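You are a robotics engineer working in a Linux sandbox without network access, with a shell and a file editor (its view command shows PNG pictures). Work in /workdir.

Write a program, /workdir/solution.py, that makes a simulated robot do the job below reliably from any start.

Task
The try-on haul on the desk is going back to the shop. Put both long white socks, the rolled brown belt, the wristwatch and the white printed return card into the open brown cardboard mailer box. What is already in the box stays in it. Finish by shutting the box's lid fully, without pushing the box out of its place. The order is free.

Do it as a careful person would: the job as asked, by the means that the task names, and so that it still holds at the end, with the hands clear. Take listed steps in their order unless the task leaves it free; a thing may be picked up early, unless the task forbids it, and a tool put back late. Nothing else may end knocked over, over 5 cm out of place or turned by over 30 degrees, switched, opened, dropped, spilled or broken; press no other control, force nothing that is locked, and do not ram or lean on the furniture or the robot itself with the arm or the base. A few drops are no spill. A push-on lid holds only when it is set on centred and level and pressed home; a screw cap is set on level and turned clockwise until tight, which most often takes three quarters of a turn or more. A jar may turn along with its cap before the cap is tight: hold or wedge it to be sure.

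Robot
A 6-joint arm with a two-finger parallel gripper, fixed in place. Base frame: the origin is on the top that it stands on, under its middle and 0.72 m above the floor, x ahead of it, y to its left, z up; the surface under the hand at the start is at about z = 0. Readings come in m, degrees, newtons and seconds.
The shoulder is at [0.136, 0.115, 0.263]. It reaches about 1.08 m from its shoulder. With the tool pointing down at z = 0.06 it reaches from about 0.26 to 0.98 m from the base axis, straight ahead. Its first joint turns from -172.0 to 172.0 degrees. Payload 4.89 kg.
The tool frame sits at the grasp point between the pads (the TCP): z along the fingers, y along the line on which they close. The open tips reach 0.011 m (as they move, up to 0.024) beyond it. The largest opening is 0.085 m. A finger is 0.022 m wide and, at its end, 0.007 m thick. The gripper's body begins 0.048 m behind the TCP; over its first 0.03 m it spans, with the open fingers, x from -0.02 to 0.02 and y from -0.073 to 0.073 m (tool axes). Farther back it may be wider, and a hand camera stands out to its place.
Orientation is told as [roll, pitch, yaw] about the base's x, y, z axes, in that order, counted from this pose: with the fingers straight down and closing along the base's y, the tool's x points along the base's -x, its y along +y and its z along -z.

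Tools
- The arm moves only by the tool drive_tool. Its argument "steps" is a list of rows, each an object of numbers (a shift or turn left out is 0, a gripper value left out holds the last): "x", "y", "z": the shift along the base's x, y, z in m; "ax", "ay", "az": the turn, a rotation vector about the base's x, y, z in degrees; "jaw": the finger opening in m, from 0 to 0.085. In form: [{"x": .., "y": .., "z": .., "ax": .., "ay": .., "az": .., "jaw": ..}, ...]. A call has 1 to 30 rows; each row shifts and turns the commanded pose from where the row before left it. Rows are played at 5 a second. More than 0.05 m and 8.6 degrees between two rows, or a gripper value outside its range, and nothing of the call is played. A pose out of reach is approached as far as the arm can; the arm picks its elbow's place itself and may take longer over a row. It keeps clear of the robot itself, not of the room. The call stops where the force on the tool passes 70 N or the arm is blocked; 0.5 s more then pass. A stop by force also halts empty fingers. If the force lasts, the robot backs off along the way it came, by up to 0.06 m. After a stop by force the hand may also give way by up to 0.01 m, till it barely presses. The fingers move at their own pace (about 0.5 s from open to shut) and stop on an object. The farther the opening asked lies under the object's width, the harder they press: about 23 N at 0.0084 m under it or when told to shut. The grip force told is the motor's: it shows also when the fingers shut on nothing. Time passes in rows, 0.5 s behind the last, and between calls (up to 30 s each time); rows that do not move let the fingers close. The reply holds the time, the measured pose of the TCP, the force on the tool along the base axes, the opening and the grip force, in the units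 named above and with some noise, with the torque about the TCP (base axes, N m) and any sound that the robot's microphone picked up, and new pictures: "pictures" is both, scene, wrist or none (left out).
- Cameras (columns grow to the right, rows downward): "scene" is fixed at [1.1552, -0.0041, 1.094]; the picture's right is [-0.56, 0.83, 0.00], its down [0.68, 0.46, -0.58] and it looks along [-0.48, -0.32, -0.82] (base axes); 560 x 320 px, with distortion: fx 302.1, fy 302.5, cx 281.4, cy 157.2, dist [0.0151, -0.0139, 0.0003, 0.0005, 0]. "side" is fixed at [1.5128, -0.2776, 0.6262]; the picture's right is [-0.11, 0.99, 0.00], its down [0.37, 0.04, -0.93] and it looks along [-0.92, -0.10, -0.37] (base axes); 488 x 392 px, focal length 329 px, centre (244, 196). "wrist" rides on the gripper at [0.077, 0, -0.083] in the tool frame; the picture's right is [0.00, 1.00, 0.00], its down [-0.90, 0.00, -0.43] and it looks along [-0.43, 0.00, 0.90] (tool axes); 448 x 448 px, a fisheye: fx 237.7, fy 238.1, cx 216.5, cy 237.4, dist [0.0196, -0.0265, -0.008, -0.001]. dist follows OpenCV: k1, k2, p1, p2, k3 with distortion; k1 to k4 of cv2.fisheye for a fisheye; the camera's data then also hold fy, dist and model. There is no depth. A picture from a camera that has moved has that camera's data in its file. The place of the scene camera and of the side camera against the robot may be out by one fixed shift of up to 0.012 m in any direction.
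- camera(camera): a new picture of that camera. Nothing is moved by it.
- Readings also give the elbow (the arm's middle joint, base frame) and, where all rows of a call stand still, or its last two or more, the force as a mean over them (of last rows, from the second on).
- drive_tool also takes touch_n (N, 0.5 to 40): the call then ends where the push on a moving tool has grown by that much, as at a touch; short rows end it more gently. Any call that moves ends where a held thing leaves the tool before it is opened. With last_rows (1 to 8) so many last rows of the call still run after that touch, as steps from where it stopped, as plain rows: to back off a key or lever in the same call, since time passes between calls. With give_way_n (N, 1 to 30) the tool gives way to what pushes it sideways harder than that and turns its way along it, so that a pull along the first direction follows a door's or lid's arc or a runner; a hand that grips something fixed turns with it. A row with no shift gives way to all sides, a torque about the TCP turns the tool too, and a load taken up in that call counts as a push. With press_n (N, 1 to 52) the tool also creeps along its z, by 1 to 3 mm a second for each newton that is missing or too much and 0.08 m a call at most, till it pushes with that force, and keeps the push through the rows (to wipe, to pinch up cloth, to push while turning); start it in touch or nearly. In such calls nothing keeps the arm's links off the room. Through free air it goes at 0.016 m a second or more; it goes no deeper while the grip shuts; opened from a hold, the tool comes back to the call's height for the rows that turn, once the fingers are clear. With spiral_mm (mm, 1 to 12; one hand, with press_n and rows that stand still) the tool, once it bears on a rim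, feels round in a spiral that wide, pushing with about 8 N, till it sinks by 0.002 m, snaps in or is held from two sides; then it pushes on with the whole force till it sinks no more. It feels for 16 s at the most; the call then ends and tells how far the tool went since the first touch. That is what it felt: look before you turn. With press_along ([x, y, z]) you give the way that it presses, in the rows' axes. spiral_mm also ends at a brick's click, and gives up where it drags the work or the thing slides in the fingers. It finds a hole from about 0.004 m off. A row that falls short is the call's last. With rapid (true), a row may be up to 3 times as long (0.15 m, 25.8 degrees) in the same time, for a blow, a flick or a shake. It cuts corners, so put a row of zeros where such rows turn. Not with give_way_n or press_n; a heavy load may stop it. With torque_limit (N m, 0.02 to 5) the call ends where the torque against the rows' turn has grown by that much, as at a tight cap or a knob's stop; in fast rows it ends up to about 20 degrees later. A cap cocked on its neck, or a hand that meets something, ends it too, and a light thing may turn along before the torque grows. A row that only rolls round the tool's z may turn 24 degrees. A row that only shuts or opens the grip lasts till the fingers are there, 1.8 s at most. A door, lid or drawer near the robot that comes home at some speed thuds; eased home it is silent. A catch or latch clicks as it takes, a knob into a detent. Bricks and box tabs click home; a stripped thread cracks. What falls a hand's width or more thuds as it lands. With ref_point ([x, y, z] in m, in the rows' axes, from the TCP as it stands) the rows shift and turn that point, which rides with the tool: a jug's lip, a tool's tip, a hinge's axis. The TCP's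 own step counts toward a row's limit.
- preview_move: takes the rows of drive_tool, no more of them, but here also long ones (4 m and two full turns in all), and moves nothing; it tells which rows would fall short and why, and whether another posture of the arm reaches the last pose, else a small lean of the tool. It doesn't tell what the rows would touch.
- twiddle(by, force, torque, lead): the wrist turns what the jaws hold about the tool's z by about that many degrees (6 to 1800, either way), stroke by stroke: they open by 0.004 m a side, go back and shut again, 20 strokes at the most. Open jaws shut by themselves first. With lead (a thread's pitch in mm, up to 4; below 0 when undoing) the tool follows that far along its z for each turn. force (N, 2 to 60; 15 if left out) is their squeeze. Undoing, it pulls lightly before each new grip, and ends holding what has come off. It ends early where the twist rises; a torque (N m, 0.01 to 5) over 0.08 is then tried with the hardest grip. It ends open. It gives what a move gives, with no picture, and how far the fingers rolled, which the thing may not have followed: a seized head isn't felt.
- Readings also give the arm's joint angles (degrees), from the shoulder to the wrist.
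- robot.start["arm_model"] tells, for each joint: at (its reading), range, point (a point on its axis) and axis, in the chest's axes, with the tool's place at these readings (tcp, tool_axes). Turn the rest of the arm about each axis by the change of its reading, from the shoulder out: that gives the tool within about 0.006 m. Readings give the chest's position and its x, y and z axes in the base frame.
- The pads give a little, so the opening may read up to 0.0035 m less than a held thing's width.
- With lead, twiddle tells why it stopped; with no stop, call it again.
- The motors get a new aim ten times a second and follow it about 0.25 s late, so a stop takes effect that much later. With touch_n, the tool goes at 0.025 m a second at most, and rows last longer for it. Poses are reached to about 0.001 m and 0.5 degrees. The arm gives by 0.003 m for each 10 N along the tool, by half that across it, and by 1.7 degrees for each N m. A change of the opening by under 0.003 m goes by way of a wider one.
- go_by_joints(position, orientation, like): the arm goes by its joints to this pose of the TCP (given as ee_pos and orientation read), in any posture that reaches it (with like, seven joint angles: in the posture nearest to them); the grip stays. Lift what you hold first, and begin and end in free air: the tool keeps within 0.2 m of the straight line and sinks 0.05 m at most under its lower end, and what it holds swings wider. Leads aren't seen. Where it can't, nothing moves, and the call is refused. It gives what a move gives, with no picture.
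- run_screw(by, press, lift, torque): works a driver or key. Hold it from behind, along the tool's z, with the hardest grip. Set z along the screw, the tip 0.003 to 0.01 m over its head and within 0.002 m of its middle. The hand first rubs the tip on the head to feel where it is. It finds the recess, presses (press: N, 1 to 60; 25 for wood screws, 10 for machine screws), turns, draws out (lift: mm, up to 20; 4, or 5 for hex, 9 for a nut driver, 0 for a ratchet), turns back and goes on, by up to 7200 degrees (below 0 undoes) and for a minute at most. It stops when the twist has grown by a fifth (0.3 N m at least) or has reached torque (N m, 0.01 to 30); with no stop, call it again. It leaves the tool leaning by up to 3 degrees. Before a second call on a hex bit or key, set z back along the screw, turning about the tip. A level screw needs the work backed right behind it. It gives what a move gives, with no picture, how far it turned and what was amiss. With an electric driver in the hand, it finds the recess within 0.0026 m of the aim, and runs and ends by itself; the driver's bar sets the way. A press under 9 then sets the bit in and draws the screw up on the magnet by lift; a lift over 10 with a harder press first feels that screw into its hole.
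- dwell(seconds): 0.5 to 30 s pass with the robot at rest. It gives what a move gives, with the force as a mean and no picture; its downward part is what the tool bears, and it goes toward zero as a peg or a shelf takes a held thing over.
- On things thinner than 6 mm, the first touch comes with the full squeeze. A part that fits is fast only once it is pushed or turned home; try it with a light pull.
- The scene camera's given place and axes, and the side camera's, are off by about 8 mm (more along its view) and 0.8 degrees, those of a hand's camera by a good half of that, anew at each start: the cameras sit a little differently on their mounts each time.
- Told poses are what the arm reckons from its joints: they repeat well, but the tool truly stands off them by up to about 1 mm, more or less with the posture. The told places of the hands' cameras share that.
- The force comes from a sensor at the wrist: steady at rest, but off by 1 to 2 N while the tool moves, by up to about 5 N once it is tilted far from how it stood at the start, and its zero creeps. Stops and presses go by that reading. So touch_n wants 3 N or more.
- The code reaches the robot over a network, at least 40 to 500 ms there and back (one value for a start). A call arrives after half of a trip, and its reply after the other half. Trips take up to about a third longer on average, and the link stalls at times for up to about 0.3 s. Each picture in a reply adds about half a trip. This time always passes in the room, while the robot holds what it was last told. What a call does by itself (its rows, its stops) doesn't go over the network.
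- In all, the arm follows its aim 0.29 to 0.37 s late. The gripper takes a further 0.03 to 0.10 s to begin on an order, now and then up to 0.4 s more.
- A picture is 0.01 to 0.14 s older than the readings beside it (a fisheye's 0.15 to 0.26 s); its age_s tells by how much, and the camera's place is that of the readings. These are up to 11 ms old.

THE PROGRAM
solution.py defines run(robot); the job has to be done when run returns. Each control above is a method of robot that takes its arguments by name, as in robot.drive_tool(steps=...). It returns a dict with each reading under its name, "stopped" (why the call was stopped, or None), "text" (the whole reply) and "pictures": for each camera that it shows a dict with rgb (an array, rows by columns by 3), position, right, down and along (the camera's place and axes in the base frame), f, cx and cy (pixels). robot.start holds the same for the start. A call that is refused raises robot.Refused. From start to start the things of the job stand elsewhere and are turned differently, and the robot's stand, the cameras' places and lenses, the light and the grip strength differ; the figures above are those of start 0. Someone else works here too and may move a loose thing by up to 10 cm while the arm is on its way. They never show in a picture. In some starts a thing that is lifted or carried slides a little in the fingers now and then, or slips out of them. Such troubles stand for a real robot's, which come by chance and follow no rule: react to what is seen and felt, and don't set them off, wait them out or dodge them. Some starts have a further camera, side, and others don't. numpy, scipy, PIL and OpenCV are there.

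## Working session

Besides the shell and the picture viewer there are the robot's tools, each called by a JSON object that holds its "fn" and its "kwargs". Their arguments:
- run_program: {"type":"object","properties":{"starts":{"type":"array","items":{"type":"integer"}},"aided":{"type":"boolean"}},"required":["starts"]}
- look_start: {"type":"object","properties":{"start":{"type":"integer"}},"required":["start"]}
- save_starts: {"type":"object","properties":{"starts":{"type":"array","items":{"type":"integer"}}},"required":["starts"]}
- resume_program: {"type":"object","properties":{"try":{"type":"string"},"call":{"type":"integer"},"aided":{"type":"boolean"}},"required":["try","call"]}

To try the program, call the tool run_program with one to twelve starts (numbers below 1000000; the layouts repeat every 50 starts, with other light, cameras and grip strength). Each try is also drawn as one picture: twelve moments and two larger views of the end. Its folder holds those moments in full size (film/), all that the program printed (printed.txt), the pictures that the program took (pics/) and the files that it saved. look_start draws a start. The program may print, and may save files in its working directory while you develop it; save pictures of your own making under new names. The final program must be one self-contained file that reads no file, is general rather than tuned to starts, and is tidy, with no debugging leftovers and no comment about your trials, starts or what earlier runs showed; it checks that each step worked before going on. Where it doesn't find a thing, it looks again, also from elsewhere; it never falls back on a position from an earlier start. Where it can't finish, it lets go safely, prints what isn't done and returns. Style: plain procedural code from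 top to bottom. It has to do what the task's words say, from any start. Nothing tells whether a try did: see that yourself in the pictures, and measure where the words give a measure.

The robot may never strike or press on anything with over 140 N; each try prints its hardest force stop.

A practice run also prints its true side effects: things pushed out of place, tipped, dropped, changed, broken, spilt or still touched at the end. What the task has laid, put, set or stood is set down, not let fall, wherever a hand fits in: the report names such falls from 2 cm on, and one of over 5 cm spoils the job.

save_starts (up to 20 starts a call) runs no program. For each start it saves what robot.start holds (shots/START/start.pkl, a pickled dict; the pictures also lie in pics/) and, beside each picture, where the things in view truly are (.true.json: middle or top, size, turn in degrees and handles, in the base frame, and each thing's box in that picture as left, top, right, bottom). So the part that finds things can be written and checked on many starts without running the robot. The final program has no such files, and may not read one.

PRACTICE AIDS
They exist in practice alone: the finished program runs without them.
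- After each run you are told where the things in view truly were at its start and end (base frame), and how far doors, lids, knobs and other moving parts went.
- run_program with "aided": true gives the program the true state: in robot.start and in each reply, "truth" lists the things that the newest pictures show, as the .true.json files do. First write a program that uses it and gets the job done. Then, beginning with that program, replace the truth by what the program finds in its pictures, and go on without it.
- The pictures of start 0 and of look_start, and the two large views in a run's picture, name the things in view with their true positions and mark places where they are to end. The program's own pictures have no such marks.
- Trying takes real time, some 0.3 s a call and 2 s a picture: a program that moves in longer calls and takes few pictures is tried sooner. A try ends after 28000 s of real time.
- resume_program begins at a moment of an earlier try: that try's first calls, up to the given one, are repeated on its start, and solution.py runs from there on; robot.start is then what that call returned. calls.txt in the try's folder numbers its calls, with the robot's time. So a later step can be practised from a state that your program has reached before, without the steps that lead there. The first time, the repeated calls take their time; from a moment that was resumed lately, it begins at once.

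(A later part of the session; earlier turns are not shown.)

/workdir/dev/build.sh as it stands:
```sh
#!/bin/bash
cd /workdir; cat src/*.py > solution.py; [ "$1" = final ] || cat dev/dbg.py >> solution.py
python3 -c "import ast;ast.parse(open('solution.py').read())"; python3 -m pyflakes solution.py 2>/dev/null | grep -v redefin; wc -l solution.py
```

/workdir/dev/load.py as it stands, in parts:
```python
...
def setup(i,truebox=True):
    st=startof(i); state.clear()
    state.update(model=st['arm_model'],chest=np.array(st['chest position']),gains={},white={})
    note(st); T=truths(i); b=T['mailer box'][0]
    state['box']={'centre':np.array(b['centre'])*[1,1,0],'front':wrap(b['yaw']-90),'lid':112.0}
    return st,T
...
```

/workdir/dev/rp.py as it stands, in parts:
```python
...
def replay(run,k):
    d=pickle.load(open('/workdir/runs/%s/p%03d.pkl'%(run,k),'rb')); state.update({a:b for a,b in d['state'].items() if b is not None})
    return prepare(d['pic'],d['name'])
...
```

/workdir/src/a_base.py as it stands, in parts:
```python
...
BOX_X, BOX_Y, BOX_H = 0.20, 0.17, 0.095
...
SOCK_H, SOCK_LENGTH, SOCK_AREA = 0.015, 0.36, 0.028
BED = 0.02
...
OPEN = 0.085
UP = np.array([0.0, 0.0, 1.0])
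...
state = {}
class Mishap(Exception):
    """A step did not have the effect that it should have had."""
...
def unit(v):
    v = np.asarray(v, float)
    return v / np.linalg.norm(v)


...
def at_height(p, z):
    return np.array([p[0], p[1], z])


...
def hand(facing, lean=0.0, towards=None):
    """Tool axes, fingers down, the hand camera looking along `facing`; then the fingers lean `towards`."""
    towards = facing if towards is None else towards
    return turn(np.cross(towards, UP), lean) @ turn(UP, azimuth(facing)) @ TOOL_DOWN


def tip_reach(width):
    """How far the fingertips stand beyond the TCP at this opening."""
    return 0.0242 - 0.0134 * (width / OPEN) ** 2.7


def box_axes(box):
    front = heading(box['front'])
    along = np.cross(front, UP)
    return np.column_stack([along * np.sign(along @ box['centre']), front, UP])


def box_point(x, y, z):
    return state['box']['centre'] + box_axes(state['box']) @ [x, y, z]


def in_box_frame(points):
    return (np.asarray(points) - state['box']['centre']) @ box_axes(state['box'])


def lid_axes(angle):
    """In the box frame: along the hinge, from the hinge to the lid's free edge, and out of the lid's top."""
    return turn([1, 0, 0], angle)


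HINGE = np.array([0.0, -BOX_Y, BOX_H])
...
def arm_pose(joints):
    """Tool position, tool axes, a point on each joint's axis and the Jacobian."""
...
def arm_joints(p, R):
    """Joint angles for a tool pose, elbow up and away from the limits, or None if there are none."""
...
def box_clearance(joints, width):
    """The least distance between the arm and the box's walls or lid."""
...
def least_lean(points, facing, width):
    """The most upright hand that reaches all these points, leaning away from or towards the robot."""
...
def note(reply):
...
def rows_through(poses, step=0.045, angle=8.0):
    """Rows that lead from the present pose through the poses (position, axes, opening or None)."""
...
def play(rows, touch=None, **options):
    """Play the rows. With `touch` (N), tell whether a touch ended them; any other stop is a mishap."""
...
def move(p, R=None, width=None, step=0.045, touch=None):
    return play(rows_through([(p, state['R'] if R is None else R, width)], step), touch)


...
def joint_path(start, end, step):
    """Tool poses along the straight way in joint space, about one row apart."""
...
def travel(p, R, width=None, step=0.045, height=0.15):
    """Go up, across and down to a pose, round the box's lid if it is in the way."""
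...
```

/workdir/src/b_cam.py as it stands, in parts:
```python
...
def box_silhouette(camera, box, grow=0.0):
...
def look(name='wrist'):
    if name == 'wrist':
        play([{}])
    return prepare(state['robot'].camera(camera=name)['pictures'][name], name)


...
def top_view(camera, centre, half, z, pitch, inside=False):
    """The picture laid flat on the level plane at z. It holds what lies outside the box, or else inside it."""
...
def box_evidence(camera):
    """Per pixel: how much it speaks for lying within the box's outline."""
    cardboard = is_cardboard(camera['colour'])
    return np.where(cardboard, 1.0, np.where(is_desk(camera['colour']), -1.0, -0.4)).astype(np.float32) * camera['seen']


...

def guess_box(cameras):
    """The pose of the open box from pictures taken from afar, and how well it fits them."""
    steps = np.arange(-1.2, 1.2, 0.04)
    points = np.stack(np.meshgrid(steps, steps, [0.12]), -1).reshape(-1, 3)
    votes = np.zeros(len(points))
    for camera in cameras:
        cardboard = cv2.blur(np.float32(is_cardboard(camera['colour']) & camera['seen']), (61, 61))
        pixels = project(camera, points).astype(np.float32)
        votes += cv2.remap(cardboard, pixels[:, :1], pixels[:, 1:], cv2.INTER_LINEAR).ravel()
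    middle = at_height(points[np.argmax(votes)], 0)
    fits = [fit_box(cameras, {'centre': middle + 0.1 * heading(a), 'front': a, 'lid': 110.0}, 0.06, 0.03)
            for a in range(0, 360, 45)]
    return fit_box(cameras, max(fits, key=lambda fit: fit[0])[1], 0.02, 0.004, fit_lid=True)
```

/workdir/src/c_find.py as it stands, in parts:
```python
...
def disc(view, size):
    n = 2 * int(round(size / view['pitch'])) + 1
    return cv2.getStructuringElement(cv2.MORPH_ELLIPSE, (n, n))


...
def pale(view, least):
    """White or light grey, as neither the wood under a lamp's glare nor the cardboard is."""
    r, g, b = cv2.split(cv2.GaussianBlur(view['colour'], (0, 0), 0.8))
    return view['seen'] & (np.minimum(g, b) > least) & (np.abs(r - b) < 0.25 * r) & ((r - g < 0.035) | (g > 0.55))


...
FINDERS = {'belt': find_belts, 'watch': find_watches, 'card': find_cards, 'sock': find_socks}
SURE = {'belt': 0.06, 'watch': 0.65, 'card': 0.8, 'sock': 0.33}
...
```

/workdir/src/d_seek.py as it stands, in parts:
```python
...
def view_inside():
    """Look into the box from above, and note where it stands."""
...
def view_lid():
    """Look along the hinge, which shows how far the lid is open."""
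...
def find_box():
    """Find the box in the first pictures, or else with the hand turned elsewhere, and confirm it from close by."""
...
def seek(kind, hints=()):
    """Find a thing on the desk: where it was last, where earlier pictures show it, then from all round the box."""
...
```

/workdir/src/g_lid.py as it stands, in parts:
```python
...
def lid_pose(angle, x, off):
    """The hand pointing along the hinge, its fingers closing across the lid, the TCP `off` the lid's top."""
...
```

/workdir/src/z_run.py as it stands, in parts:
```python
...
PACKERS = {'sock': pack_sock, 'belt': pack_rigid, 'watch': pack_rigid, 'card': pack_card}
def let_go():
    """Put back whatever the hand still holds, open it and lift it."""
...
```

```bash
cd /workdir && cat src/d_seek.py src/e_pack.py
```

```text
# ---------------------------------------------------------------- looking round

def view_of(point, distance):
    """Aim the open hand at a point from about this far and take a picture."""
    outward = unit(at_height(point, 0))
    swings = (0, 40, -40) if radius(point) > 0.42 else (100, -100, 140, -140)
    for back in (distance, distance + 0.08, distance + 0.16):
        for lean in (0, 12, -12, 24, -24, 36, 48):
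            for swing in swings:
                R = hand(turn(UP, swing) @ outward, lean, outward)
                if usable(point - back * R[:, 2], R, OPEN, 0.03):
                    travel(point - back * R[:, 2], R, OPEN)
                    return look()
    raise Mishap('there is no way to look at that place')


def view_inside():
    """Look into the box from above, and note where it stands."""
    camera = view_of(box_point(-0.02, 0, 0), 0.26)
    box = fit_box([camera], state['box'], 0.008, 0.004)[1]
    if radius(box['centre'] - state['box']['centre']) > 0.02:
        state['box'] = box
    state['inside'] = camera
    return camera


def view_lid():
    """Look along the hinge, which shows how far the lid is open."""
    along = box_axes(state['box'])[:, 0]
    travel(box_point(-BOX_X - 0.14, 0, 0.38), hand(along, 25), OPEN)
    camera = look()
    score, state['box'] = fit_box([camera], state['box'], 0.016, 0.002, fit_lid=True)
    return score, camera


def find_box():
    """Find the box in the first pictures, or else with the hand turned elsewhere, and confirm it from close by."""
    pictures = state['robot'].start['pictures']
    cameras = [prepare(pictures[name], name) for name in ('wrist', 'scene')]
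    for swing in (0, -50, 100, -150):
        if swing:
            about = turn(UP, swing)
            if arm_joints(about @ state['p'], about @ state['R']) is None:
                continue
            play(rows_through([(turn(UP, swing * k / 20) @ state['p'], turn(UP, swing * k / 20) @ state['R'], None)
                               for k in range(1, 21)]))
            cameras = [look(), look('scene')]
        score, state['box'] = guess_box(cameras)
        if score > 0.4:
            score, camera = view_lid()
            if score > 0.6:
                state['views'] = [camera, cameras[0]]
                state['box'] = fit_box([camera, view_inside()], state['box'], 0.004, 0.002, fit_lid=True)[1]
                return
    raise Mishap('the box was not found')


def nearest(things, point):
    return min(things, key=lambda thing: radius(thing['p'] - point), default=None)


def confirm(kind, point):
    """Take a close look at a place; return the thing if it is there or near by."""
    camera = view_of(at_height(point, 0), 0.28 if kind == 'sock' else 0.16)
    things = FINDERS[kind](camera, point, 0.4 if kind == 'sock' else 0.17)
    thing = nearest([thing for thing in things if thing['score'] > SURE[kind]], point)
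    return thing and {**thing, 'camera': camera}


def desk_spots():
    """Places round the box from which the desk within reach is seen."""
    spots = [box_point(x, y, 0) for x, y in ((-0.42, 0.3), (-0.08, 0.36), (-0.42, -0.08), (-0.68, 0.1), (0.2, 0.36))]
    return [spot for spot in spots if 0.25 < radius(spot) < 1.1]


def seek(kind, hints=()):
    """Find a thing on the desk: where it was last, where earlier pictures show it, then from all round the box."""
    tried = []
    sources = [('place', hint) for hint in hints] + [('picture', camera) for camera in state['views']]
    for source, value in sources + [('spot', spot) for spot in desk_spots()]:
        try:
            if source == 'place':
                guesses = [value]
            else:
                camera = view_of(value, 0.32) if source == 'spot' else value
                things = FINDERS[kind](camera, at_height(camera['position'] + 0.3 * camera['along'], 0), 0.6)
                guesses = [thing['p'] for thing in things if 0.15 < radius(thing['p']) < 1.15][:2]
            for guess in guesses:
                if all(radius(guess - place) > 0.04 for place in tried):
                    tried.append(guess)
                    thing = confirm(kind, guess)
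                    if thing:
                        return thing
        except Mishap as mishap:
            print('while looking for the %s: %s' % (kind, mishap))
    return None


# ---------------------------------------------------------------- room in the box

def patch(centre, axis, length, width):
    """Points spread over an oblong."""
    along, across = np.meshgrid(np.linspace(-length / 2, length / 2, 7), np.linspace(-width / 2, width / 2, 5))
    return centre + along.reshape(-1, 1) * axis + across.reshape(-1, 1) * np.cross(UP, axis)


def crowding(points, soft=1.0):
    """For sets of points: the part that is not on the box's bare floor or the dark garment; white counts as `soft`."""
    view = top_view(state['inside'], state['box']['centre'], 0.28, BED + 0.012, 0.004, inside=True)
    r, _, b = cv2.split(view['colour'])
    white = cv2.dilate(cv2.morphologyEx(np.uint8(pale(view, 0.25)), cv2.MORPH_OPEN, disc(view, 0.008)), disc(view, 0.006))
    bare = is_cardboard(view['colour']) | (b > 1.25 * r)
    hard = cv2.morphologyEx(np.uint8(view['seen'] & ~bare & (white == 0)), cv2.MORPH_OPEN, disc(view, 0.004))
    taken = np.maximum(cv2.dilate(hard, disc(view, 0.012)), soft * white)
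    taken[(np.abs(in_box_frame(view['points'])[..., :2]) > (BOX_X - 0.02, BOX_Y - 0.02)).any(-1)] = 1
    return sample(view, taken, points, 1).mean(-1)


def box_spots():
    return np.array([box_point(x, y, BED) for x in np.arange(-0.14, 0.15, 0.01) for y in np.arange(-0.12, 0.125, 0.01)])


def within_reach(p, R):
    wrist = p - 0.24 * R[:, 2]
    return np.hypot(wrist[..., 0], wrist[..., 1]) < 1.0


def holds(kind):
    least, most = HELD_WIDTH[kind]
    return least < state['width'] < most


def check_hold(kind):
    if not holds(kind):
        raise Mishap('the fingers do not hold it (opening %.4f)' % state['width'])


def close_fingers():
    play([{'jaw': float(width)} for width in np.linspace(state['width'], 0, 6)[1:]] + [{}])


def lower_until_touch(p, expected):
    """Lower the hand until it, or what it holds, rests on something; an early touch is felt for twice."""
    for _ in range(2):
        if not move(p, step=0.005, touch=4) or state['p'][2] < expected + 0.008:
            return


# ---------------------------------------------------------------- the belt and the watch

def tips_at(aim, R, width, height):
    """The TCP on the tool's axis through `aim` that has the lowest corner of a fingertip at this height."""
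    lowest = -tip_reach(width) * R[2, 2] + 0.011 * abs(R[2, 0]) + (width / 2 + 0.006) * abs(R[2, 1])
    return aim + R[:, 2] * (height + lowest - aim[2]) / R[2, 2]


def rigid_poses(kind, thing, R):
    """The TCP for the last look, above the grip and at the grip: on the belt's buckle or across the watch's case."""
    aim, floor = thing['p'] + 0.021 * UP, thing['p'][2]
    last_look = tips_at(aim, R, OPEN, floor + HEIGHT[kind] + 0.012)
    if kind == 'belt':
        aim = aim + thing['buckle'] + (0.026 + 0.014 * abs(R[:, 2] @ thing['axis'])) * thing['axis']
    return (last_look, tips_at(aim, R, APPROACH[kind], floor + HEIGHT[kind] + 0.012),
            tips_at(aim, R, APPROACH[kind] - 0.025, floor + 0.004))


def footprint(kind, thing):
    """Points under the thing and under the fingers that hold it, counted from its middle."""
    if kind == 'belt':
        return np.vstack([patch(np.zeros(3), thing['axis'], 0.08, 0.08),
                          patch(thing['buckle'] + 0.024 * thing['axis'], thing['axis'], 0.03, 0.05)])
    return np.vstack([patch(np.zeros(3), thing['axis'], 0.09, 0.04), patch(np.zeros(3), thing['axis'], 0.025, 0.08)])


def best_landing(kind, points, offset, R):
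    """Where in the box a held thing can be set down level: cost, TCP and tool axes."""
    spots, turns = box_spots(), [turn(UP, angle) for angle in range(0, 360, 15)]
    cost = 0.3 * crowding(np.array([spots[:, None] + points @ about.T for about in turns]))
    cost += np.linalg.norm(spots - box_point(*WANTED[kind], BED), axis=1)
    cost += [np.where(within_reach(spots + about @ offset, about @ R), 0, 9) for about in turns]
    for index in np.argsort(cost, axis=None)[:300]:
        k, spot = np.unravel_index(index, cost.shape)
        p, axes = spots[spot] + turns[k] @ offset, turns[k] @ R
        if usable(p - 0.015 * UP, axes, RELEASE[kind]) and usable(at_height(p, CARRY), axes, RELEASE[kind]):
            return cost[k, spot], p, axes
    return None


def plan_rigid(kind, thing):
    """The hand's axes for the grip, and the landing, that need the least lean and meet the fewest things."""
    plans = []
    for lean in (0, 8, 16, 24, 32):
        if plans and min(plan[0] for plan in plans) < 0.015 + 0.001 * lean:
            break
        choices = [hand(s * thing['axis'], lean, turn(UP, angle) @ thing['axis'])
                   for s in (1, -1) for angle in range(0, 360 if lean else 1, 30)]
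        for R in sorted(choices, key=lambda R: abs(R[2, 1]) - 0.01 * R[:, 0] @ state['R'][:, 0]):
            last_look, above, grip = rigid_poses(kind, thing, R)
            stops = (grip, APPROACH[kind]), (last_look, OPEN), (at_height(grip, CARRY), APPROACH[kind])
            if within_reach(grip, R) and all(usable(p, R, width, 0.01) for p, width in stops):
                level = Rotation.align_vectors([at_height(R[:, 1], 0)], [R[:, 1]])[0].as_matrix()
                landing = best_landing(kind, footprint(kind, thing), level @ (grip - thing['p']), level @ R)
                if landing:
                    plans.append((landing[0] + 0.001 * lean + 0.2 * abs(R[2, 1]), R, landing[1], landing[2]))
                break
    if not plans:
        raise Mishap('no grip was found that the arm can reach')
    return min(plans, key=lambda plan: plan[0])[1:]


def pack_rigid(kind, thing):
    """Look once more from just above the thing, take it, carry it over the wall and set it down by touch."""
    for _ in range(3):
        R, landing, landing_axes = plan_rigid(kind, thing)
        last_look = rigid_poses(kind, thing, R)[0]
        travel(last_look + 0.025 * UP, R, OPEN)
        if move(last_look, R, step=0.005, touch=8):
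            raise Mishap('the fingers met something above it')
        floor = thing['p'][2]
        found = FINDERS[kind](look(), thing['p'], 0.15, floor, floor > 0)
        before, thing = thing, nearest([one for one in found if one['score'] > 0.7 * SURE[kind]], thing['p'])
        if thing is None or radius(thing['p'] - before['p']) > 0.02:
            raise Mishap('it is no longer where it was')
        if abs(thing['axis'] @ before['axis']) > 0.985:
            break
    _, above, grip = rigid_poses(kind, thing, R)
    move(above, R, APPROACH[kind], step=0.03)
    if move(grip, R, step=0.005, touch=5):
        raise Mishap('a finger came down on something')
    state['taken from'] = grip, R
    close_fingers()
    check_hold(kind)
    move(grip + 0.04 * UP, step=0.015)
    check_hold(kind)
    travel(at_height(landing, CARRY), landing_axes, step=0.03, height=CARRY)
    move(landing + 0.035 * UP, landing_axes, step=0.02)
    lower_until_touch(landing - (BED + 0.005) * UP, landing[2])
    check_hold(kind)
    set_fingers(RELEASE[kind])
    state['taken from'] = None
    move(state['p'] - 0.05 * landing_axes[:, 2], step=0.02)


# ---------------------------------------------------------------- the socks

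def sock_lane(bend):
    """Poses that lay a hanging sock flat along the box, drawing it towards the robot; its ends lie `bend` aside."""
    along, front = box_axes(state['box'])[:, :2].T
    lanes = np.arange(-0.105, 0.11, 0.015)
    cost = crowding(np.array([patch(box_point(-0.03, y, 0), along, 0.2, 0.08) for y in lanes])) + 1.2 * lanes
    for lane in lanes[np.argsort(cost)[:5]] + 0.02 * bend:
        for x in np.arange(0.1, 0.0, -0.02):
            points = [box_point(x - back, lane, z) for back, z in ((0, HANG + 0.14), (0, HANG + 0.02), (0.09, 0.1), (0.17, 0.055))]
            axes = [least_lean([p], -front, 0.04) for p in points]
            if all(R is not None for R in axes):
                return [(p, R, None) for p, R in zip(points, axes)]
    raise Mishap('no place was found for it in the box')


def pinch_cloth(point, R):
    """Press the open fingertips on the cloth and sweep them together just above the surface under it."""
    low = tips_at(point, R, OPEN, point[2] + 0.002)
    move(low, R, step=0.005, touch=12)
    height = point[2] + max(state['p'][2] - low[2], 0.002)
    play(rows_through([(tips_at(point, R, width, height), R, width) for width in np.linspace(OPEN, 0, 6)]) + [{}])


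def pack_sock(_, sock):
    """Pinch a fold across the sock's middle, lift it clear and lay it down doubled."""
    p, inward = sock['p'], np.cross(UP, sock['axis'])
    inward = inward if (sock['line'].mean(0) - p) @ inward > 0 else -inward
    for bend in (1, -1):
        R = least_lean([p + 0.012 * UP, at_height(p, HANG + 0.14)], bend * inward, OPEN)
        if R is not None:
            break
    else:
        raise Mishap('no grip was found that the arm can reach')
    lane = sock_lane(bend)
    travel(p + 0.055 * UP, R, OPEN)
    views = [top_view(camera, p, 0.09, p[2] + SOCK_H, 0.003, p[2] > 0) for camera in (sock['camera'], look())]
    both = views[0]['seen'] & views[1]['seen']
    if (pale(views[0], 0.25) != pale(views[1], 0.25))[both].mean() > 0.2:
        raise Mishap('it is no longer where it was')
    state['taken from'] = p + 0.03 * UP, R
    pinch_cloth(p, R)
    check_hold('sock')
    move(at_height(p, HANG + 0.14), step=0.03)
    check_hold('sock')
    travel(*lane[0], step=0.03)
    play([{}] * 2 + rows_through(lane[1:], 0.02))
    check_hold('sock')
    set_fingers(0.04)
    state['taken from'] = None
    move(state['p'] + 0.12 * UP, step=0.03)
```

```bash
cd /workdir && cat src/f_card.py src/g_lid.py src/z_run.py; for f in dev/dbg.py dev/rp.py dev/load.py dev/pics.py dev/mont.py; do echo "### $f"; cat $f; done
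```

```text
# ---------------------------------------------------------------- the card

def pinch_pose(edge_point, inward):
    """The level hand with its fingertips above and below the part of the card that overhangs the desk."""
    for side in (1, -1):
        R = hand(side * np.cross(UP, inward), 88, inward)
        p = edge_point - 0.042 * inward - 0.001 * UP
        if all(usable(q, R, 0.04) for q in (p, p - 0.07 * inward, p - 0.07 * inward + 0.15 * UP, p + 0.25 * UP)):
            return p, R
    return None


def card_route(card):
    """The clearest way to slide the card to the desk's edge: a point to pass and the edge where it is to overhang."""
    edge, camera = None, None
    for spot in desk_spots():
        camera = view_of(spot, 0.32)
        edge = desk_edge(camera, spot, 0.4)
        if edge:
            break
    else:
        raise Mishap("the desk's edge was not found")
    out, along = edge['out'], np.cross(UP, edge['out'])
    foot = card['p'] + ((edge['p'] - card['p']) @ out) * out
    views = [top_view(one, (card['p'] + foot) / 2, 0.5, 0.0, 0.004) for one in (camera, card['camera'])]
    view = views[0]
    clear = (views[0]['seen'] & is_desk(views[0]['colour'])) | (views[1]['seen'] & is_desk(views[1]['colour']))
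    blocked = (views[0]['seen'] | views[1]['seen']) & ~clear & ((view['points'] - foot) @ out < -0.015)
    blocked &= np.linalg.norm(view['points'] - card['p'], axis=-1) > 0.082
    blocked = cv2.morphologyEx(np.uint8(blocked), cv2.MORPH_OPEN, np.ones((2, 2), np.uint8)) > 0
    blocked |= (np.abs(in_box_frame(view['points'])[..., :2]) < (BOX_X + 0.03, BOX_Y + 0.03)).all(-1)
    room = cv2.distanceTransform(np.uint8(~blocked), cv2.DIST_L2, 5) * view['pitch']
    routes = []
    for shift in np.arange(-0.24, 0.25, 0.02):
        goal = foot + shift * along
        for aside in np.arange(-0.15, 0.16, 0.03):
            via = card['p'] + 0.3 * (foot - card['p']) + aside * along
            way = np.vstack([np.linspace(card['p'], via, 12), np.linspace(via, goal, 28)])
            tight = np.maximum(0.1 - sample(view, room, way), 0)
            routes.append((1000 * np.mean(tight ** 2) + 0.1 * (abs(shift) + abs(aside)), via, goal))
    for _, via, goal in sorted(routes, key=lambda route: route[0])[:120]:
        if pinch_pose(goal, -out) and usable(goal + 0.023 * UP, hand(out), 0.035):
            return via, {'p': goal, 'out': out}
    raise Mishap('no place was found at the edge where the arm can take it')


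def card_from_above(p, facing):
    """Hold the open hand just over the card and find it again."""
    travel(at_height(p, 0.06), hand(facing), OPEN, height=0.1)
    camera = look()
    card = nearest([card for card in find_cards(camera, p, 0.17) if card['score'] > 0.7], p)
    if card is None or radius(card['p'] - p) > 0.03:
        raise Mishap('it is no longer where it was')
    card['axis'] = card['axis'] * np.sign(card['axis'] @ facing)
    return card, camera


def slide_card(card, stops):
    """Press two fingertips on the card and take it through the stops, each a middle and a direction."""
    poses = [(middle - 0.012 * axis + tip_reach(0.035) * UP, hand(axis), None)
             for middle, axis in [(card['p'], card['axis'])] + stops]
    move(poses[0][0] + 0.008 * UP, poses[0][1], 0.035, step=0.02)
    if not move(poses[0][0] - 0.008 * UP, poses[0][1], step=0.002, touch=3) or state['p'][2] > poses[0][0][2] + 0.005:
        raise Mishap('the fingertips did not come down on it')
    rows = rows_through([(at_height(p, state['p'][2]), R, None) for p, R, _ in poses[1:]], 0.02, 6)
    play([{}] * 2 + rows, press_n=6)
    play([{'z': 0.004}] * 3)


def card_landing():
    """Where the card's far edge is to touch down in the box, with nothing hard under the card or the hand."""
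    along, front = box_axes(state['box'])[:, :2].T
    spots = box_spots()
    cost = crowding(spots[:, None] + patch(-0.03 * along, along, CARD_L + 0.07, CARD_W), soft=0.05)
    cost += np.linalg.norm(spots - box_point(*WANTED['card'], BED), axis=1)
    for spot in spots[np.argsort(cost)[:200]]:
        far_edge = spot + CARD_L / 2 * along
        for side in (1, -1):
            poses = laying_poses(far_edge, along, side * np.cross(UP, along))
            if all(usable(p, R, width or 0.002, 0.008) for p, R, width in poses[:2] + poses[-3:]):
                return poses
    raise Mishap('no place was found for it in the box')


def laying_poses(far_edge, along, facing):
    """The far edge touches first; then the fingers open, and the lower one lets the near end down."""
    R = hand(facing, 52, along)
    start = far_edge - (CARD_L - 0.007) * R[:, 2]
    poses = [(at_height(start, 0.23), R, None), (start + 0.03 * UP, R, None), (start, R, None)]
    for lean, width, slope, distance in ((52, 0.014, 38, 0.097), (46, 0.03, 31, 0.102), (38, 0.045, 22, 0.108),
                                         (32, 0.05, 14, 0.114), (28, 0.05, 9, 0.122), (28, 0.05, 8, 0.138)):
        R = hand(facing, lean, along)
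        tip = far_edge + distance * (np.sin(np.radians(slope)) * UP - np.cos(np.radians(slope)) * along)
        poses.append((tip - tip_reach(width) * R[:, 2] + width / 2 * R[:, 1] * np.sign(R[2, 1]), R, width))
    return poses + [(poses[-1][0] + 0.1 * UP, R, 0.05)]


def pack_card(_, card):
    """Slide the card until it overhangs the desk's edge, pinch it there and lay it in the box."""
    laying = card_landing()
    via, edge = card_route(card)
    out = edge['out']
    turns = sorted((wrap(azimuth(s * card['axis']) - azimuth(out)) for s in (1, -1)), key=abs)
    turns = [angle for angle in turns if all(usable(at_height(p, 0.03), hand(turn(UP, angle * k) @ out), OPEN)
                                             for p, k in ((card['p'], 1), (via, 1), ((via + edge['p']) / 2, 0.5)))]
    if not turns:
        raise Mishap('no grip was found that the arm can reach')
    card = card_from_above(card['p'], turn(UP, turns[0]) @ out)[0]
    short = edge['p'] - (CARD_L / 2 + 0.025) * out
    if radius(short - card['p']) > 0.2:
        slide_card(card, [(via, card['axis']), (0.45 * via + 0.55 * short, out), (short, out)])
    else:
        slide_card(card, [(short, out)])
    aim = short
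    for _ in range(5):
        card, camera = card_from_above(aim, out)
        seen = desk_edge(camera, aim, 0.2)
        if seen and seen['out'] @ out > 0.99:
            edge['p'] = edge['p'] + ((seen['p'] - edge['p']) @ out) * out
        aim = edge['p'] - (CARD_L / 2 - OVERHANG) * out
        if abs((card['p'] - aim) @ out) < 0.005 and card['axis'] @ out > 0.996:
            break
        slide_card(card, [(aim, out)])
    else:
        raise Mishap('it does not follow the fingertips')
    pinch = pinch_pose(card['p'] + (CARD_L / 2 - OVERHANG) * card['axis'], -card['axis'])
    if pinch is None:
        raise Mishap('no grip was found that the arm can reach')
    p, R = pinch
    travel(p + 0.07 * out, R, 0.04)
    if move(p, R, step=0.005, touch=6):
        move(p + 0.07 * out)
        raise Mishap("the fingers met something at the desk's edge")
    close_fingers()
    state['taken from'] = None
    play(rows_through([(p + 0.035 * UP, R, None), (p + 0.1 * UP - 0.05 * out, R, None)], 0.015))
    check_hold('card')
    travel(*laying[0], step=0.03, height=0.23)
    move(*laying[1], step=0.02)
    check_hold('card')
    play(rows_through(laying[2:-1], 0.008, 4))
    move(*laying[-1], step=0.02)


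# ---------------------------------------------------------------- the lid

def lid_pose(angle, x, off):
    """The hand pointing along the hinge, its fingers closing across the lid, the TCP `off` the lid's top."""
    axes = box_axes(state['box'])
    lid = axes @ lid_axes(angle)
    z = turn(np.cross(UP, axes[:, 0]), 14) @ axes[:, 0]
    y = -unit(lid[:, 2] - z * (lid[:, 2] @ z)) * np.linalg.det(axes)
    return box_point(*HINGE) + lid @ [x, 0.29, off], np.column_stack([np.cross(y, z), y, z])


def swing_lid(start, end, x, off):
    angles = np.linspace(start, end, int(abs(start - end) / 3) + 2)[1:]
    play(rows_through([lid_pose(angle, x, off) + (None,) for angle in angles]))
    state['box']['lid'] = end


def shut_lid():
    """Tip the lid forward from behind, let it down between the open fingers, and press it home."""
    beside, within = -BOX_X - 0.06, -BOX_X + 0.028
    score, camera = view_lid()
    state['box'] = fit_box([camera, state['inside']], state['box'], 0.004, 0.002, fit_lid=True)[1]
    if state['box']['lid'] > 90:
        behind = state['box']['lid'] + 12
        travel(*lid_pose(behind, beside, 0.01), 0.0)
        if move(*lid_pose(behind, within, 0.01), step=0.005, touch=4):
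            raise Mishap('the fingers met something behind the lid')
        swing_lid(behind, 84, within, 0.01)
        move(*lid_pose(87, beside, 0.01), step=0.02)
        look()
    if state['box']['lid'] > 30:
        angle = state['box']['lid']
        travel(*lid_pose(angle, beside, -0.02), OPEN)
        if move(*lid_pose(angle, within, -0.02), step=0.005, touch=4):
            move(*lid_pose(angle, beside, -0.02), step=0.02)
            raise Mishap("the fingers met the lid's edge")
        look()
        swing_lid(angle, 16, within, -0.02)
        look()
        move(*lid_pose(16, beside, -0.02), step=0.01)
    state['box']['lid'] = 0.0
    spot = box_point(-0.06, BOX_Y - 0.03, BOX_H + tip_reach(0))
    R = least_lean([spot + 0.1 * UP], box_axes(state['box'])[:, 0], 0.0)
    travel(spot + 0.08 * UP, R, 0.0, height=0.24)
    move(spot - 0.01 * UP, R, step=0.004, touch=6)
    gap = state['p'][2] - spot[2]
    move(spot + 0.1 * UP, R)
    print('gap', gap)
    if gap > 0.008:
        raise Mishap('the lid stays %.0f mm open' % (1000 * gap))


# ---------------------------------------------------------------- the job

PACKERS = {'sock': pack_sock, 'belt': pack_rigid, 'watch': pack_rigid, 'card': pack_card}


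def let_go():
    """Put back whatever the hand still holds, open it and lift it."""
    try:
        if state['taken from'] is not None and state['width'] > 0.001:
            p, R = state['taken from']
            travel(p + 0.02 * UP, R, step=0.03, height=max(state['p'][2], CARRY))
            lower_until_touch(p - 0.003 * UP, p[2])
        state['taken from'] = None
        set_fingers(min(state['width'] + 0.025, OPEN))
        move(at_height(state['p'], max(state['p'][2], CARRY)), step=0.03)
    except Mishap as mishap:
        print('while letting go: %s' % mishap)


def pack(kind):
    """Put one thing into the box, finding it anew after each mishap. Tell whether it is in there now."""
    hints = []
    for _ in range(6):
        thing = seek(kind, hints)
        if thing is None:
            return False
        try:
            PACKERS[kind](kind, thing)
            view_inside()
            return True
        except Mishap as mishap:
            print('the %s: %s' % (kind, mishap))
            hints = [at_height(state['p'], 0), thing['p']]
            let_go()
    return False


def run(robot):
    state.update({'robot': robot, 'model': robot.start['arm_model'], 'chest': np.array(robot.start['chest position']),
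                  'gains': {}, 'white': {}, 'taken from': None})
    note(robot.start)
    find_box()
    for kind in ('sock', 'sock', 'belt', 'watch', 'card'):
        print(kind, pack(kind), state['reply']['time'])
    shut_lid()
    view_lid()
### dev/dbg.py


# ---- dev log
import sys as _sys, pickle as _pickle, time as _time
np.set_printoptions(precision=3, suppress=True, linewidth=200)
_log = open('log.txt', 'w')
def _L(*a): print(*a, file=_log, flush=True)
def _bf(p): return in_box_frame(p) if 'box' in state else p
_note = note
_n = [0]
def note(reply):
    r = _note(reply)
    f = _sys._getframe(1); names = []
    while f and len(names) < 6:
        if f.f_code.co_name not in ('play', 'move', 'w', '_wrapped'): names.append('%s:%d' % (f.f_code.co_name, f.f_lineno))
        f = f.f_back
    _L('#%d' % _n[0], r['time'], _bf(state['p']), 'tilt %.0f' % np.degrees(np.arccos(np.clip(-state['R'][2, 2], -1, 1))), 'F', r['contact_force'], 'w', r['width'], names[:2], (r.get('stopped') or '')[:110])
    _n[0] += 1
    return r
_prepare = prepare
_k = [0]
def prepare(picture, name):
    c = _prepare(picture, name)
    _k[0] += 1
    _L('  pic', _k[0], name, 'white %.0f' % state['white'].get(name, 0))
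    _pickle.dump({'pic': {k: v for k, v in picture.items()}, 'name': name, 'state': {k: state.get(k) for k in ('p', 'R', 'width', 'joints', 'box', 'gains', 'white', 'model', 'chest')}}, open('p%03d.pkl' % _k[0], 'wb'))
    if name == 'wrist' and _k[0] > 2: _n[0] += 1
    return c
def _wrap(name, fn):
    def w(*a, **k):
        r = fn(*a, **k)
        _L('   ', name, [(_bf(t['p'])[:2], round(float(t['score']), 3), round(azimuth(t['axis'] @ box_axes(state['box'])))) for t in r])
        return r
    return w
for _kind in list(FINDERS): FINDERS[_kind] = _wrap(_kind, FINDERS[_kind])
find_cards = FINDERS['card']
_fit = fit_box
def fit_box(cameras, box, size, least, fit_lid=False):
    r = _fit(cameras, box, size, least, fit_lid)
    if least < 0.01: _L('    box %.2f' % r[0], r[1]['centre'][:2], round(r[1]['front'], 1), r[1]['lid'])
    return r
_edge = desk_edge
def desk_edge(*a):
    r = _edge(*a)
    _L('    edge', r and (_bf(r['p'])[:2], round(azimuth(r['out'] @ box_axes(state['box'])), 1)))
    return r
### dev/rp.py
from load import *
import pickle
def replay(run,k):
    d=pickle.load(open('/workdir/runs/%s/p%03d.pkl'%(run,k),'rb')); state.update({a:b for a,b in d['state'].items() if b is not None})
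    return prepare(d['pic'],d['name'])
def img(view): return np.uint8(np.clip(view['colour'][...,::-1],0,1)*255*np.where(view['seen'],1,0.5)[...,None])
def save(ims,nc,scale=1,name='a.png'):
    ims=[cv2.resize(i,None,fx=scale,fy=scale,interpolation=cv2.INTER_CUBIC if scale>1 else cv2.INTER_AREA) for i in ims]
    H=max(i.shape[0] for i in ims);W=max(i.shape[1] for i in ims); o=np.zeros(((len(ims)+nc-1)//nc*H,nc*W,3),np.uint8)
    for k,im in enumerate(ims): o[k//nc*H:k//nc*H+im.shape[0],k%nc*W:k%nc*W+im.shape[1]]=im if im.ndim==3 else im[...,None]
    cv2.imwrite('/workdir/dev/'+name,o)
def raw(c): return c['rgb'][...,::-1].copy()
### dev/load.py
import sys; sys.path.insert(0,'/workdir/dev')
import glob
for f in sorted(glob.glob('/workdir/src/[a-y]_*.py')): exec(compile(open(f).read(),f,'exec'))
from pics import *
np.set_printoptions(precision=3,suppress=True,linewidth=200)
def setup(i,truebox=True):
    st=startof(i); state.clear()
    state.update(model=st['arm_model'],chest=np.array(st['chest position']),gains={},white={})
    note(st); T=truths(i); b=T['mailer box'][0]
    state['box']={'centre':np.array(b['centre'])*[1,1,0],'front':wrap(b['yaw']-90),'lid':112.0}
    return st,T
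def usepic(f,width=0.085):
    c=loadpic(f)
    # tool axes from camera axes
    A=np.column_stack([c['right'],c['down'],c['along']])
    Bt=np.column_stack([[0,1,0],unit([-0.9026,0,-0.4305]),unit([-0.4305,0,0.9026])])
    R=A@Bt.T; R=Rotation.from_matrix(R).as_matrix()
    p=c['position']-R@[0.077,0,-0.083]
    j=arm_joints(p,R)
    state.update(p=p,R=R,width=width)
    if j is not None: state['joints']=j
    return prepare(c,'wrist')
def ringc(t): return np.array(t['centre'])-0.019*heading(t['yaw'])
### dev/pics.py
import sys; sys.path.insert(0,'/workdir/dev')
import json, cv2, numpy as np
def loadpic(f):
    f=f[:-4] if f.endswith('.png') else f
    c=json.load(open(f+'.json'))
    c={k:(np.array(v) if isinstance(v,list) else v) for k,v in c.items()}
    c['rgb']=cv2.imread(f+'.png')[:,:,::-1].copy()
    return c
import glob,pickle
def truths(i):
    T={}
    for f in sorted(glob.glob(f'/workdir/shots/{i}/pics/*.true.json')):
        for t in json.load(open(f))['things']: T[(t['name'],tuple(t['centre']))]=t
    d={}
    for (n,c),t in T.items(): d.setdefault(n,[]).append(t)
    return d
def startof(i): return pickle.load(open(f'/workdir/shots/{i}/start.pkl','rb'))
### dev/mont.py
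import sys,cv2,numpy as np,os
out=sys.argv[1]; nc=int(sys.argv[2]); sc=float(sys.argv[3]); fs=sys.argv[4:]
ims=[]
for f in fs:
    im=cv2.imread(f)
    im=cv2.resize(im,None,fx=sc,fy=sc,interpolation=cv2.INTER_CUBIC if sc>1 else cv2.INTER_AREA)
    cv2.putText(im,f.replace('runs/','').replace('/pics','')[:-4][-34:],(4,14),0,0.45,(0,255,255),1)
    ims.append(im)
H=max(i.shape[0] for i in ims);W=max(i.shape[1] for i in ims)
nr=(len(ims)+nc-1)//nc
o=np.zeros((nr*H,nc*W,3),np.uint8)
for k,im in enumerate(ims): o[k//nc*H:k//nc*H+im.shape[0],k%nc*W:k%nc*W+im.shape[1]]=im
cv2.imwrite(out,o)
```

```bash
cd /workdir && ls runs | tail -5; tail -25 runs/009_start0/log.txt | cut -c1-220; ls runs/009_start0 | tail -12; tail -5 runs/009_start0/calls.txt
```

```text
008_start2
009_start0
009_start2
010_start0
011_start0
#138 239.5 [-0.42  0.3   0.32] tilt 0 F [0.6, -0.2, 0.2] w 0.0852 ['look:374', 'view_of:677'] 
  pic 29 wrist white 208
    card [(array([-0.373, -0.155]), 0.966, 3)]
#140 242.5 [-0.08  0.36  0.32] tilt 0 F [0.1, -0.3, -0.1] w 0.0852 ['travel:269', 'view_of:676'] 
#141 243.4 [-0.08  0.36  0.32] tilt 0 F [0.3, -0.6, 0.3] w 0.0852 ['look:374', 'view_of:677'] 
  pic 30 wrist white 197
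    card []
#143 247.4 [-0.421 -0.08   0.321] tilt 0 F [0.6, -0.1, 0.1] w 0.0852 ['travel:269', 'view_of:676'] 
#144 248.3 [-0.42  -0.08   0.321] tilt 0 F [0.8, -0.6, 0.2] w 0.0852 ['look:374', 'view_of:677'] 
  pic 31 wrist white 203
    card [(array([-0.375, -0.155]), 0.968, 2)]
#146 251.6 [-0.68  0.1   0.32] tilt 1 F [0.3, -0.4, 0.3] w 0.0852 ['travel:269', 'view_of:676'] 
#147 252.5 [-0.68  0.1   0.32] tilt 0 F [0.5, -0.2, 0.7] w 0.0852 ['look:374', 'view_of:677'] 
  pic 32 wrist white 176
    card [(array([-0.368, -0.153]), 0.946, 3)]
#149 260.4 [0.085 0.249 0.347] tilt 11 F [0.3, -0.8, 0.9] w 0.0852 ['travel:269', 'view_of:676'] 
#150 261.8 [0.133 0.363 0.313] tilt 12 F [-0.3, -0.8, 0.8] w 0.0852 ['travel:269', 'view_of:676'] 
#151 263.6 [0.134 0.362 0.313] tilt 12 F [0.0, -0.4, 1.4] w 0.0852 ['look:374', 'view_of:677'] 
  pic 33 wrist white 193
    card []
#153 268.3 [-0.34   0.001  0.381] tilt 25 F [0.2, -0.7, 1.8] w 0.0852 ['travel:269', 'view_lid:694'] 
#154 269.3 [-0.34   0.001  0.38 ] tilt 25 F [0.2, -0.9, 1.8] w 0.0852 ['look:374', 'view_lid:695'] 
  pic 34 wrist white 195
    box 0.80 [ 0.835 -0.407] 89.5 114.25
    box 0.77 [ 0.831 -0.407] 89.5 112.25
p026.pkl
p027.pkl
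p028.pkl
p029.pkl
p030.pkl
p031.pkl
p032.pkl
p033.pkl
p034.pkl
pics
printed.txt
solution.py
151 263.6 s drive_tool
152 263.7 s camera
153 268.3 s drive_tool
154 269.3 s drive_tool
155 269.4 s camera
```

View /workdir/start0/pics/000_scene.png

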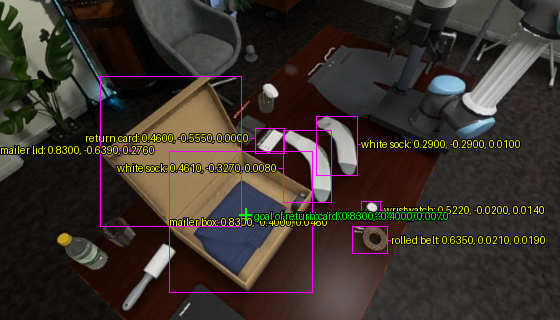

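```bash
cd /workdir/dev && cat > t.py <<'E'
from rp import *
for run,k in (('009_start0',34),):
    c=replay(run,k)
    state['box']['lid']=112.25
    print(in_box_frame(state['p']),state['joints'])
    for a,x,off in ((124,-0.26,0.01),(124,-0.3,0.01),(124,-0.172,0.01),(112,-0.172,0.01),(84,-0.172,0.01),(84,-0.26,-0.02),(50,-0.172,-0.02),(16,-0.172,-0.02)):
        p,R=lid_pose(a,x,off); j=arm_joints(p,R)
        print(a,x,in_box_frame(p),None if j is None else (j.round(),box_clearance(j,0),box_clearance(j,0.085)))
    p,R=lid_pose(124,-0.26,0.01)
    e=arm_joints(p,R)
    for j in joint_path(state['joints'],e,0.045): print(in_box_frame(arm_pose(j)[0]),round(box_clearance(j,0.085),3),round(box_clearance(j,0.0),3))
E
python3 t.py
```

```text
[-0.34   0.001  0.38 ] [-65.5   3.8   0.  101.8 116.6  67.5 -62.8]
124 -0.26 [-0.26 -0.34  0.33] (array([-79.,  56.,   0.,  61., 154.,  18., -18.]), np.float64(0.06959671682704477), np.float64(0.04379666615076231))
124 -0.3 [-0.3  -0.34  0.33] (array([-82.,  52.,   0.,  66., 148.,  16., -26.]), np.float64(0.09554028273698618), np.float64(0.0808201116729577))
124 -0.172 [-0.172 -0.34   0.33 ] (array([-73.,  65.,   0.,  45., 160.,  22.,  -5.]), np.float64(0.0214046663950831), np.float64(-0.01003338767854346))
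112 -0.172 [-0.172 -0.288  0.36 ] (array([-72.,  56.,   0.,  59., 166.,  23., -15.]), np.float64(-0.02), np.float64(-0.01179831001571666))
84 -0.172 [-0.172 -0.15   0.384] (array([-68.,  40.,   0.,  85., 182.,  26., -36.]), np.float64(0.04481051814160659), np.float64(0.01866637121712902))
84 -0.26 [-0.26  -0.12   0.381] (array([-75.,  30.,   0., 101., 179.,  21., -47.]), np.float64(0.10358758770798596), np.float64(0.0772941848842728))
50 -0.172 [-0.172  0.032  0.304] (array([-60.,  36.,   0., 112., 212.,  33., -62.]), np.float64(0.1455161698296913), np.float64(0.1455161698296913))
16 -0.172 [-0.172  0.114  0.156] (array([-55.,  55.,   0., 116., 238.,  38., -92.]), np.float64(0.03546527306252506), np.float64(0.007985276291167475))
[-0.319 -0.035  0.385] 0.177 0.201
[-0.301 -0.07   0.387] 0.141 0.164
[-0.285 -0.105  0.388] 0.108 0.128
[-0.271 -0.139  0.388] 0.078 0.094
[-0.26  -0.171  0.386] 0.056 0.062
[-0.252 -0.202  0.383] 0.046 0.034
[-0.247 -0.232  0.378] 0.041 0.018
[-0.244 -0.259  0.372] 0.025 0.014
[-0.244 -0.283  0.364] 0.017 0.015
[-0.247 -0.305  0.354] 0.021 0.029
[-0.252 -0.324  0.343] 0.028 0.05
[-0.26 -0.34  0.33] 0.044 0.07
```

```bash
cd /workdir/dev && cat > t.py <<'E'
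from load import *
def lid_pose(angle, x, a,b, r=0.29):
    axes = box_axes(state['box'])
    lid = axes @ lid_axes(angle)
    z = unit(axes[:,0]-a*UP-b*lid[:,1])
    y = -unit(lid[:, 2] - z * (lid[:, 2] @ z)) * np.linalg.det(axes)
    return box_point(*HINGE) + lid @ [x, r, -0.02], np.column_stack([np.cross(y, z), y, z])
st,T=setup(0); print(st['arm_model']['range'])
for a,b in ((0.25,0),(0.2,0.25),(0.1,0.35),(0.15,0.45)):
  J=[];bad=0;cl=[]
  for i in range(40):
    st,T=setup(i)
    for ang in (118,112,100,80,60,40,25,14):
        for x in (-0.28,-0.172):
            state['box']['lid']=ang
            p,R=lid_pose(ang,x,a,b); j=arm_joints(p,R)
            if j is None: bad+=1; continue
            J.append(j); cl.append((box_clearance(j,0.085),ang,x))
  J=np.array(J); print(a,b,'bad',bad,J.min(0).round(),J.max(0).round(),np.array(sorted(cl)[:1]), np.array(sorted([c for c in cl if c[1]>20])[:1]))
print({n:in_box_frame(t[0]['centre']).round(2).tolist()+t[0]['size'] for n,t in T.items()})
print(set(round(np.linalg.det(box_axes((setup(i),state['box'])[1]))) for i in range(40)))
E
python3 t.py
```

```text
[[-170.0, 170.0], [-95.0, 112.0], [0.0, 0.0], [2.0, 164.0], [-66.0, 273.0], [-170.0, 170.0], [-175.0, 175.0]]
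0.25 0 bad 0 [ -84.   18.    0.   53.  143.   15. -121.] [ 50.  59.   0. 143. 253.  51.   2.] [[-0.003 14.    -0.172]] [[ 0.006 25.    -0.172]]
0.2 0.25 bad 19 [-83.  12.   0.  51. 111.  23. -93.] [ 55.  58.   0. 145. 259.  70. -18.] [[-0.003 14.    -0.172]] [[ 0.008 25.    -0.172]]
0.1 0.35 bad 60 [-83.  13.   0.  49. 102.  22. -84.] [ 58.  61.   0. 144. 260.  77. -21.] [[-0.003 14.    -0.172]] [[ 0.01  25.    -0.172]]
0.15 0.45 bad 37 [-83.   8.   0.  45.  96.  28. -84.] [ 60.  59.   0. 146. 260.  84. -29.] [[-0.002 14.    -0.172]] [[ 0.008 25.    -0.172]]Traceback (most recent call last):
  File "/workdir/dev/t.py", line 20, in <module>
    print({n:in_box_frame(t[0]['centre']).round(2).tolist()+t[0]['size'] for n,t in T.items()})
                                                            ~~~~^^^^^^^^
KeyError: 'size'
```

```bash
cd /workdir && cat > src/g_lid.py <<'E'


# ---------------------------------------------------------------- the lid

def lid_pose(angle, x):
    """The open hand pointing along the hinge, with the lid's side edge and its flap between the fingers."""
    axes = box_axes(state['box'])
    along, outward, top = (axes @ lid_axes(angle)).T
    z = unit(along - 0.5 * outward[2] * outward - 0.25 * max(top[2], 0) * top)
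    y = -unit(top - z * (top @ z)) * np.linalg.det(axes)
    return box_point(*HINGE) + x * along + 0.29 * outward - 0.02 * top, np.column_stack([np.cross(y, z), y, z])


def let_lid_down():
    """Line the fingers up with the lid's edge, lead it round its hinge and slip them out just above the wall."""
    beside, within = -BOX_X - 0.1, -BOX_X + 0.028
    for _ in range(3):
        angle = state['box']['lid']
        travel(*lid_pose(angle, beside), OPEN)
        state['box']['lid'] = lid_angle(look(), np.arange(angle - 15, angle + 15, 0.5))
        if abs(state['box']['lid'] - angle) < 2:
            break
    angle = state['box']['lid']
    move(*lid_pose(angle, -BOX_X - 0.04), step=0.02)
    if move(*lid_pose(angle, within), step=0.005, touch=4):
        move(*lid_pose(angle, beside), step=0.02)
        raise Mishap("the fingers met the lid's edge")
    look()
    try:
        play(rows_through([lid_pose(a, within) + (None,) for a in np.linspace(angle, 16, int(angle / 3))[1:]]))
        state['box']['lid'] = 0.0
        look()
    finally:
        move(state['p'] - 0.1 * box_axes(state['box'])[:, 0], step=0.01)


def press_lid():
    """Press the lid's front edge down with the fingertips; tell how high it stays over the wall."""
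    state['box']['lid'] = 0.0
    spot = box_point(-0.06, BOX_Y - 0.03, BOX_H + tip_reach(0))
    R = least_lean([spot + 0.1 * UP], box_axes(state['box'])[:, 0], 0.0)
    travel(spot + 0.08 * UP, R, 0.0, height=0.24)
    move(spot - 0.01 * UP, R, step=0.004, touch=6)
    gap = state['p'][2] - spot[2]
    move(spot + 0.1 * UP, R)
    return gap


def shut_lid():
    view_lid()
    if state['box']['lid'] > 20:
        let_lid_down()
    gap = press_lid()
    print('gap', gap)
    if gap > 0.008:
        raise Mishap('the lid stays %.0f mm open' % (1000 * gap))
E
python3 - <<'E'
import re
p='/workdir/src/b_cam.py'; s=open(p).read()
s=s.replace('''def guess_box(cameras):''','''def lid_angle(camera, angles):
    """That one of the angles at which the lid's outline covers the cardboard best."""
    evidence = box_evidence(camera)
    return max(angles, key=lambda lid: evidence[box_silhouette(camera, {**state['box'], 'lid': lid}) > 0].sum())


def guess_box(cameras):''')
open(p,'w').write(s)
E
cat > dev/t.py <<'E'
from load import *
J=[];cl=[]
for i in range(40):
    st,T=setup(i)
    for ang in (120,112,100,80,60,40,25,16):
        for x in (-0.30,-0.172):
            state['box']['lid']=ang
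            p,R=lid_pose(ang,x); j=arm_joints(p,R)
            if j is None: print('bad',i,ang,x); continue
            J.append(j); cl.append((box_clearance(j,0.085),ang,x))
    state['box']['lid']=112
    s=arm_joints(box_point(-BOX_X - 0.14, 0, 0.38), hand(box_axes(state['box'])[:,0], 25)); e=arm_joints(*lid_pose(112,-0.3))
    m=min(box_clearance(j,0.085) for j in joint_path(s,e,0.045))
    if m<0.03: print(i,m)
J=np.array(J); print(J.min(0).round(),J.max(0).round(),np.array(sorted(cl)[:1]), np.array(sorted([c for c in cl if c[1]>20])[:1]))
print({n:in_box_frame(t[0]['centre']).round(2).tolist() for n,t in T.items()})
E
cd dev; python3 t.py
```

```text
[ -85.    8.    0.   45.   86.   20. -119.] [ 51.  59.   0. 148. 256.  58. -22.] [[ 0.006 16.    -0.172]] [[ 0.006 25.    -0.172]]
{'white sock': [-0.37, 0.07, 0.01], 'mailer box': [0.0, 0.0, 0.05], 'rolled belt': [-0.16, 0.39, 0.02], 'wristwatch': [-0.4, 0.45, 0.01], 'return card': [-0.37, -0.15, 0.0], 'mailer lid': [0.0, -0.24, 0.28]}
```

```bash
cd /workdir && python3 - <<'E'
p='/workdir/src/z_run.py'; s=open(p).read()
i=s.index('def pack(kind):')
s=s[:i]+'''def white_inside(camera):
    """The area of white cloth that shows in the box."""
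    view = top_view(camera, state['box']['centre'], 0.28, BED + SOCK_H, 0.004, inside=True)
    return cv2.morphologyEx(np.uint8(pale(view, 0.25)), cv2.MORPH_OPEN, disc(view, 0.008)).sum() * view['pitch'] ** 2


def arrived(kind, before):
    """Look into the box: is the thing there now, which the picture `before` did not show?"""
    camera = view_inside()
    if kind == 'sock':
        print('white', white_inside(camera) - white_inside(before))
        return white_inside(camera) - white_inside(before) > 0.004
    return any(thing['score'] > 0.6 * SURE[kind] for thing in FINDERS[kind](camera, state['box']['centre'], 0.19, BED, True))


def pack(kind):
    """Put one thing into the box, finding it anew after each mishap. Tell whether it is in there now."""
    hints, before = [], state['inside']
    for _ in range(6):
        thing = seek(kind, hints)
        if thing is None:
            return False
        try:
            PACKERS[kind](kind, thing)
        except Mishap as mishap:
            print('the %s: %s' % (kind, mishap))
            hints = [at_height(state['p'], 0), thing['p']]
            let_go()
        else:
            hints = []
            arrived(kind, before) or print('not seen', kind)
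            return True
    return False


def run(robot):
    state.update({'robot': robot, 'model': robot.start['arm_model'], 'chest': np.array(robot.start['chest position']),
                  'gains': {}, 'white': {}, 'taken from': None})
    note(robot.start)
    find_box()
    for kind in ('sock', 'sock', 'belt', 'watch', 'card'):
        pack(kind) or print('failed', kind)
    shut_lid()
    view_lid()
'''
open(p,'w').write(s)
E
dev/build.sh
```

```text
1306 solution.py
```

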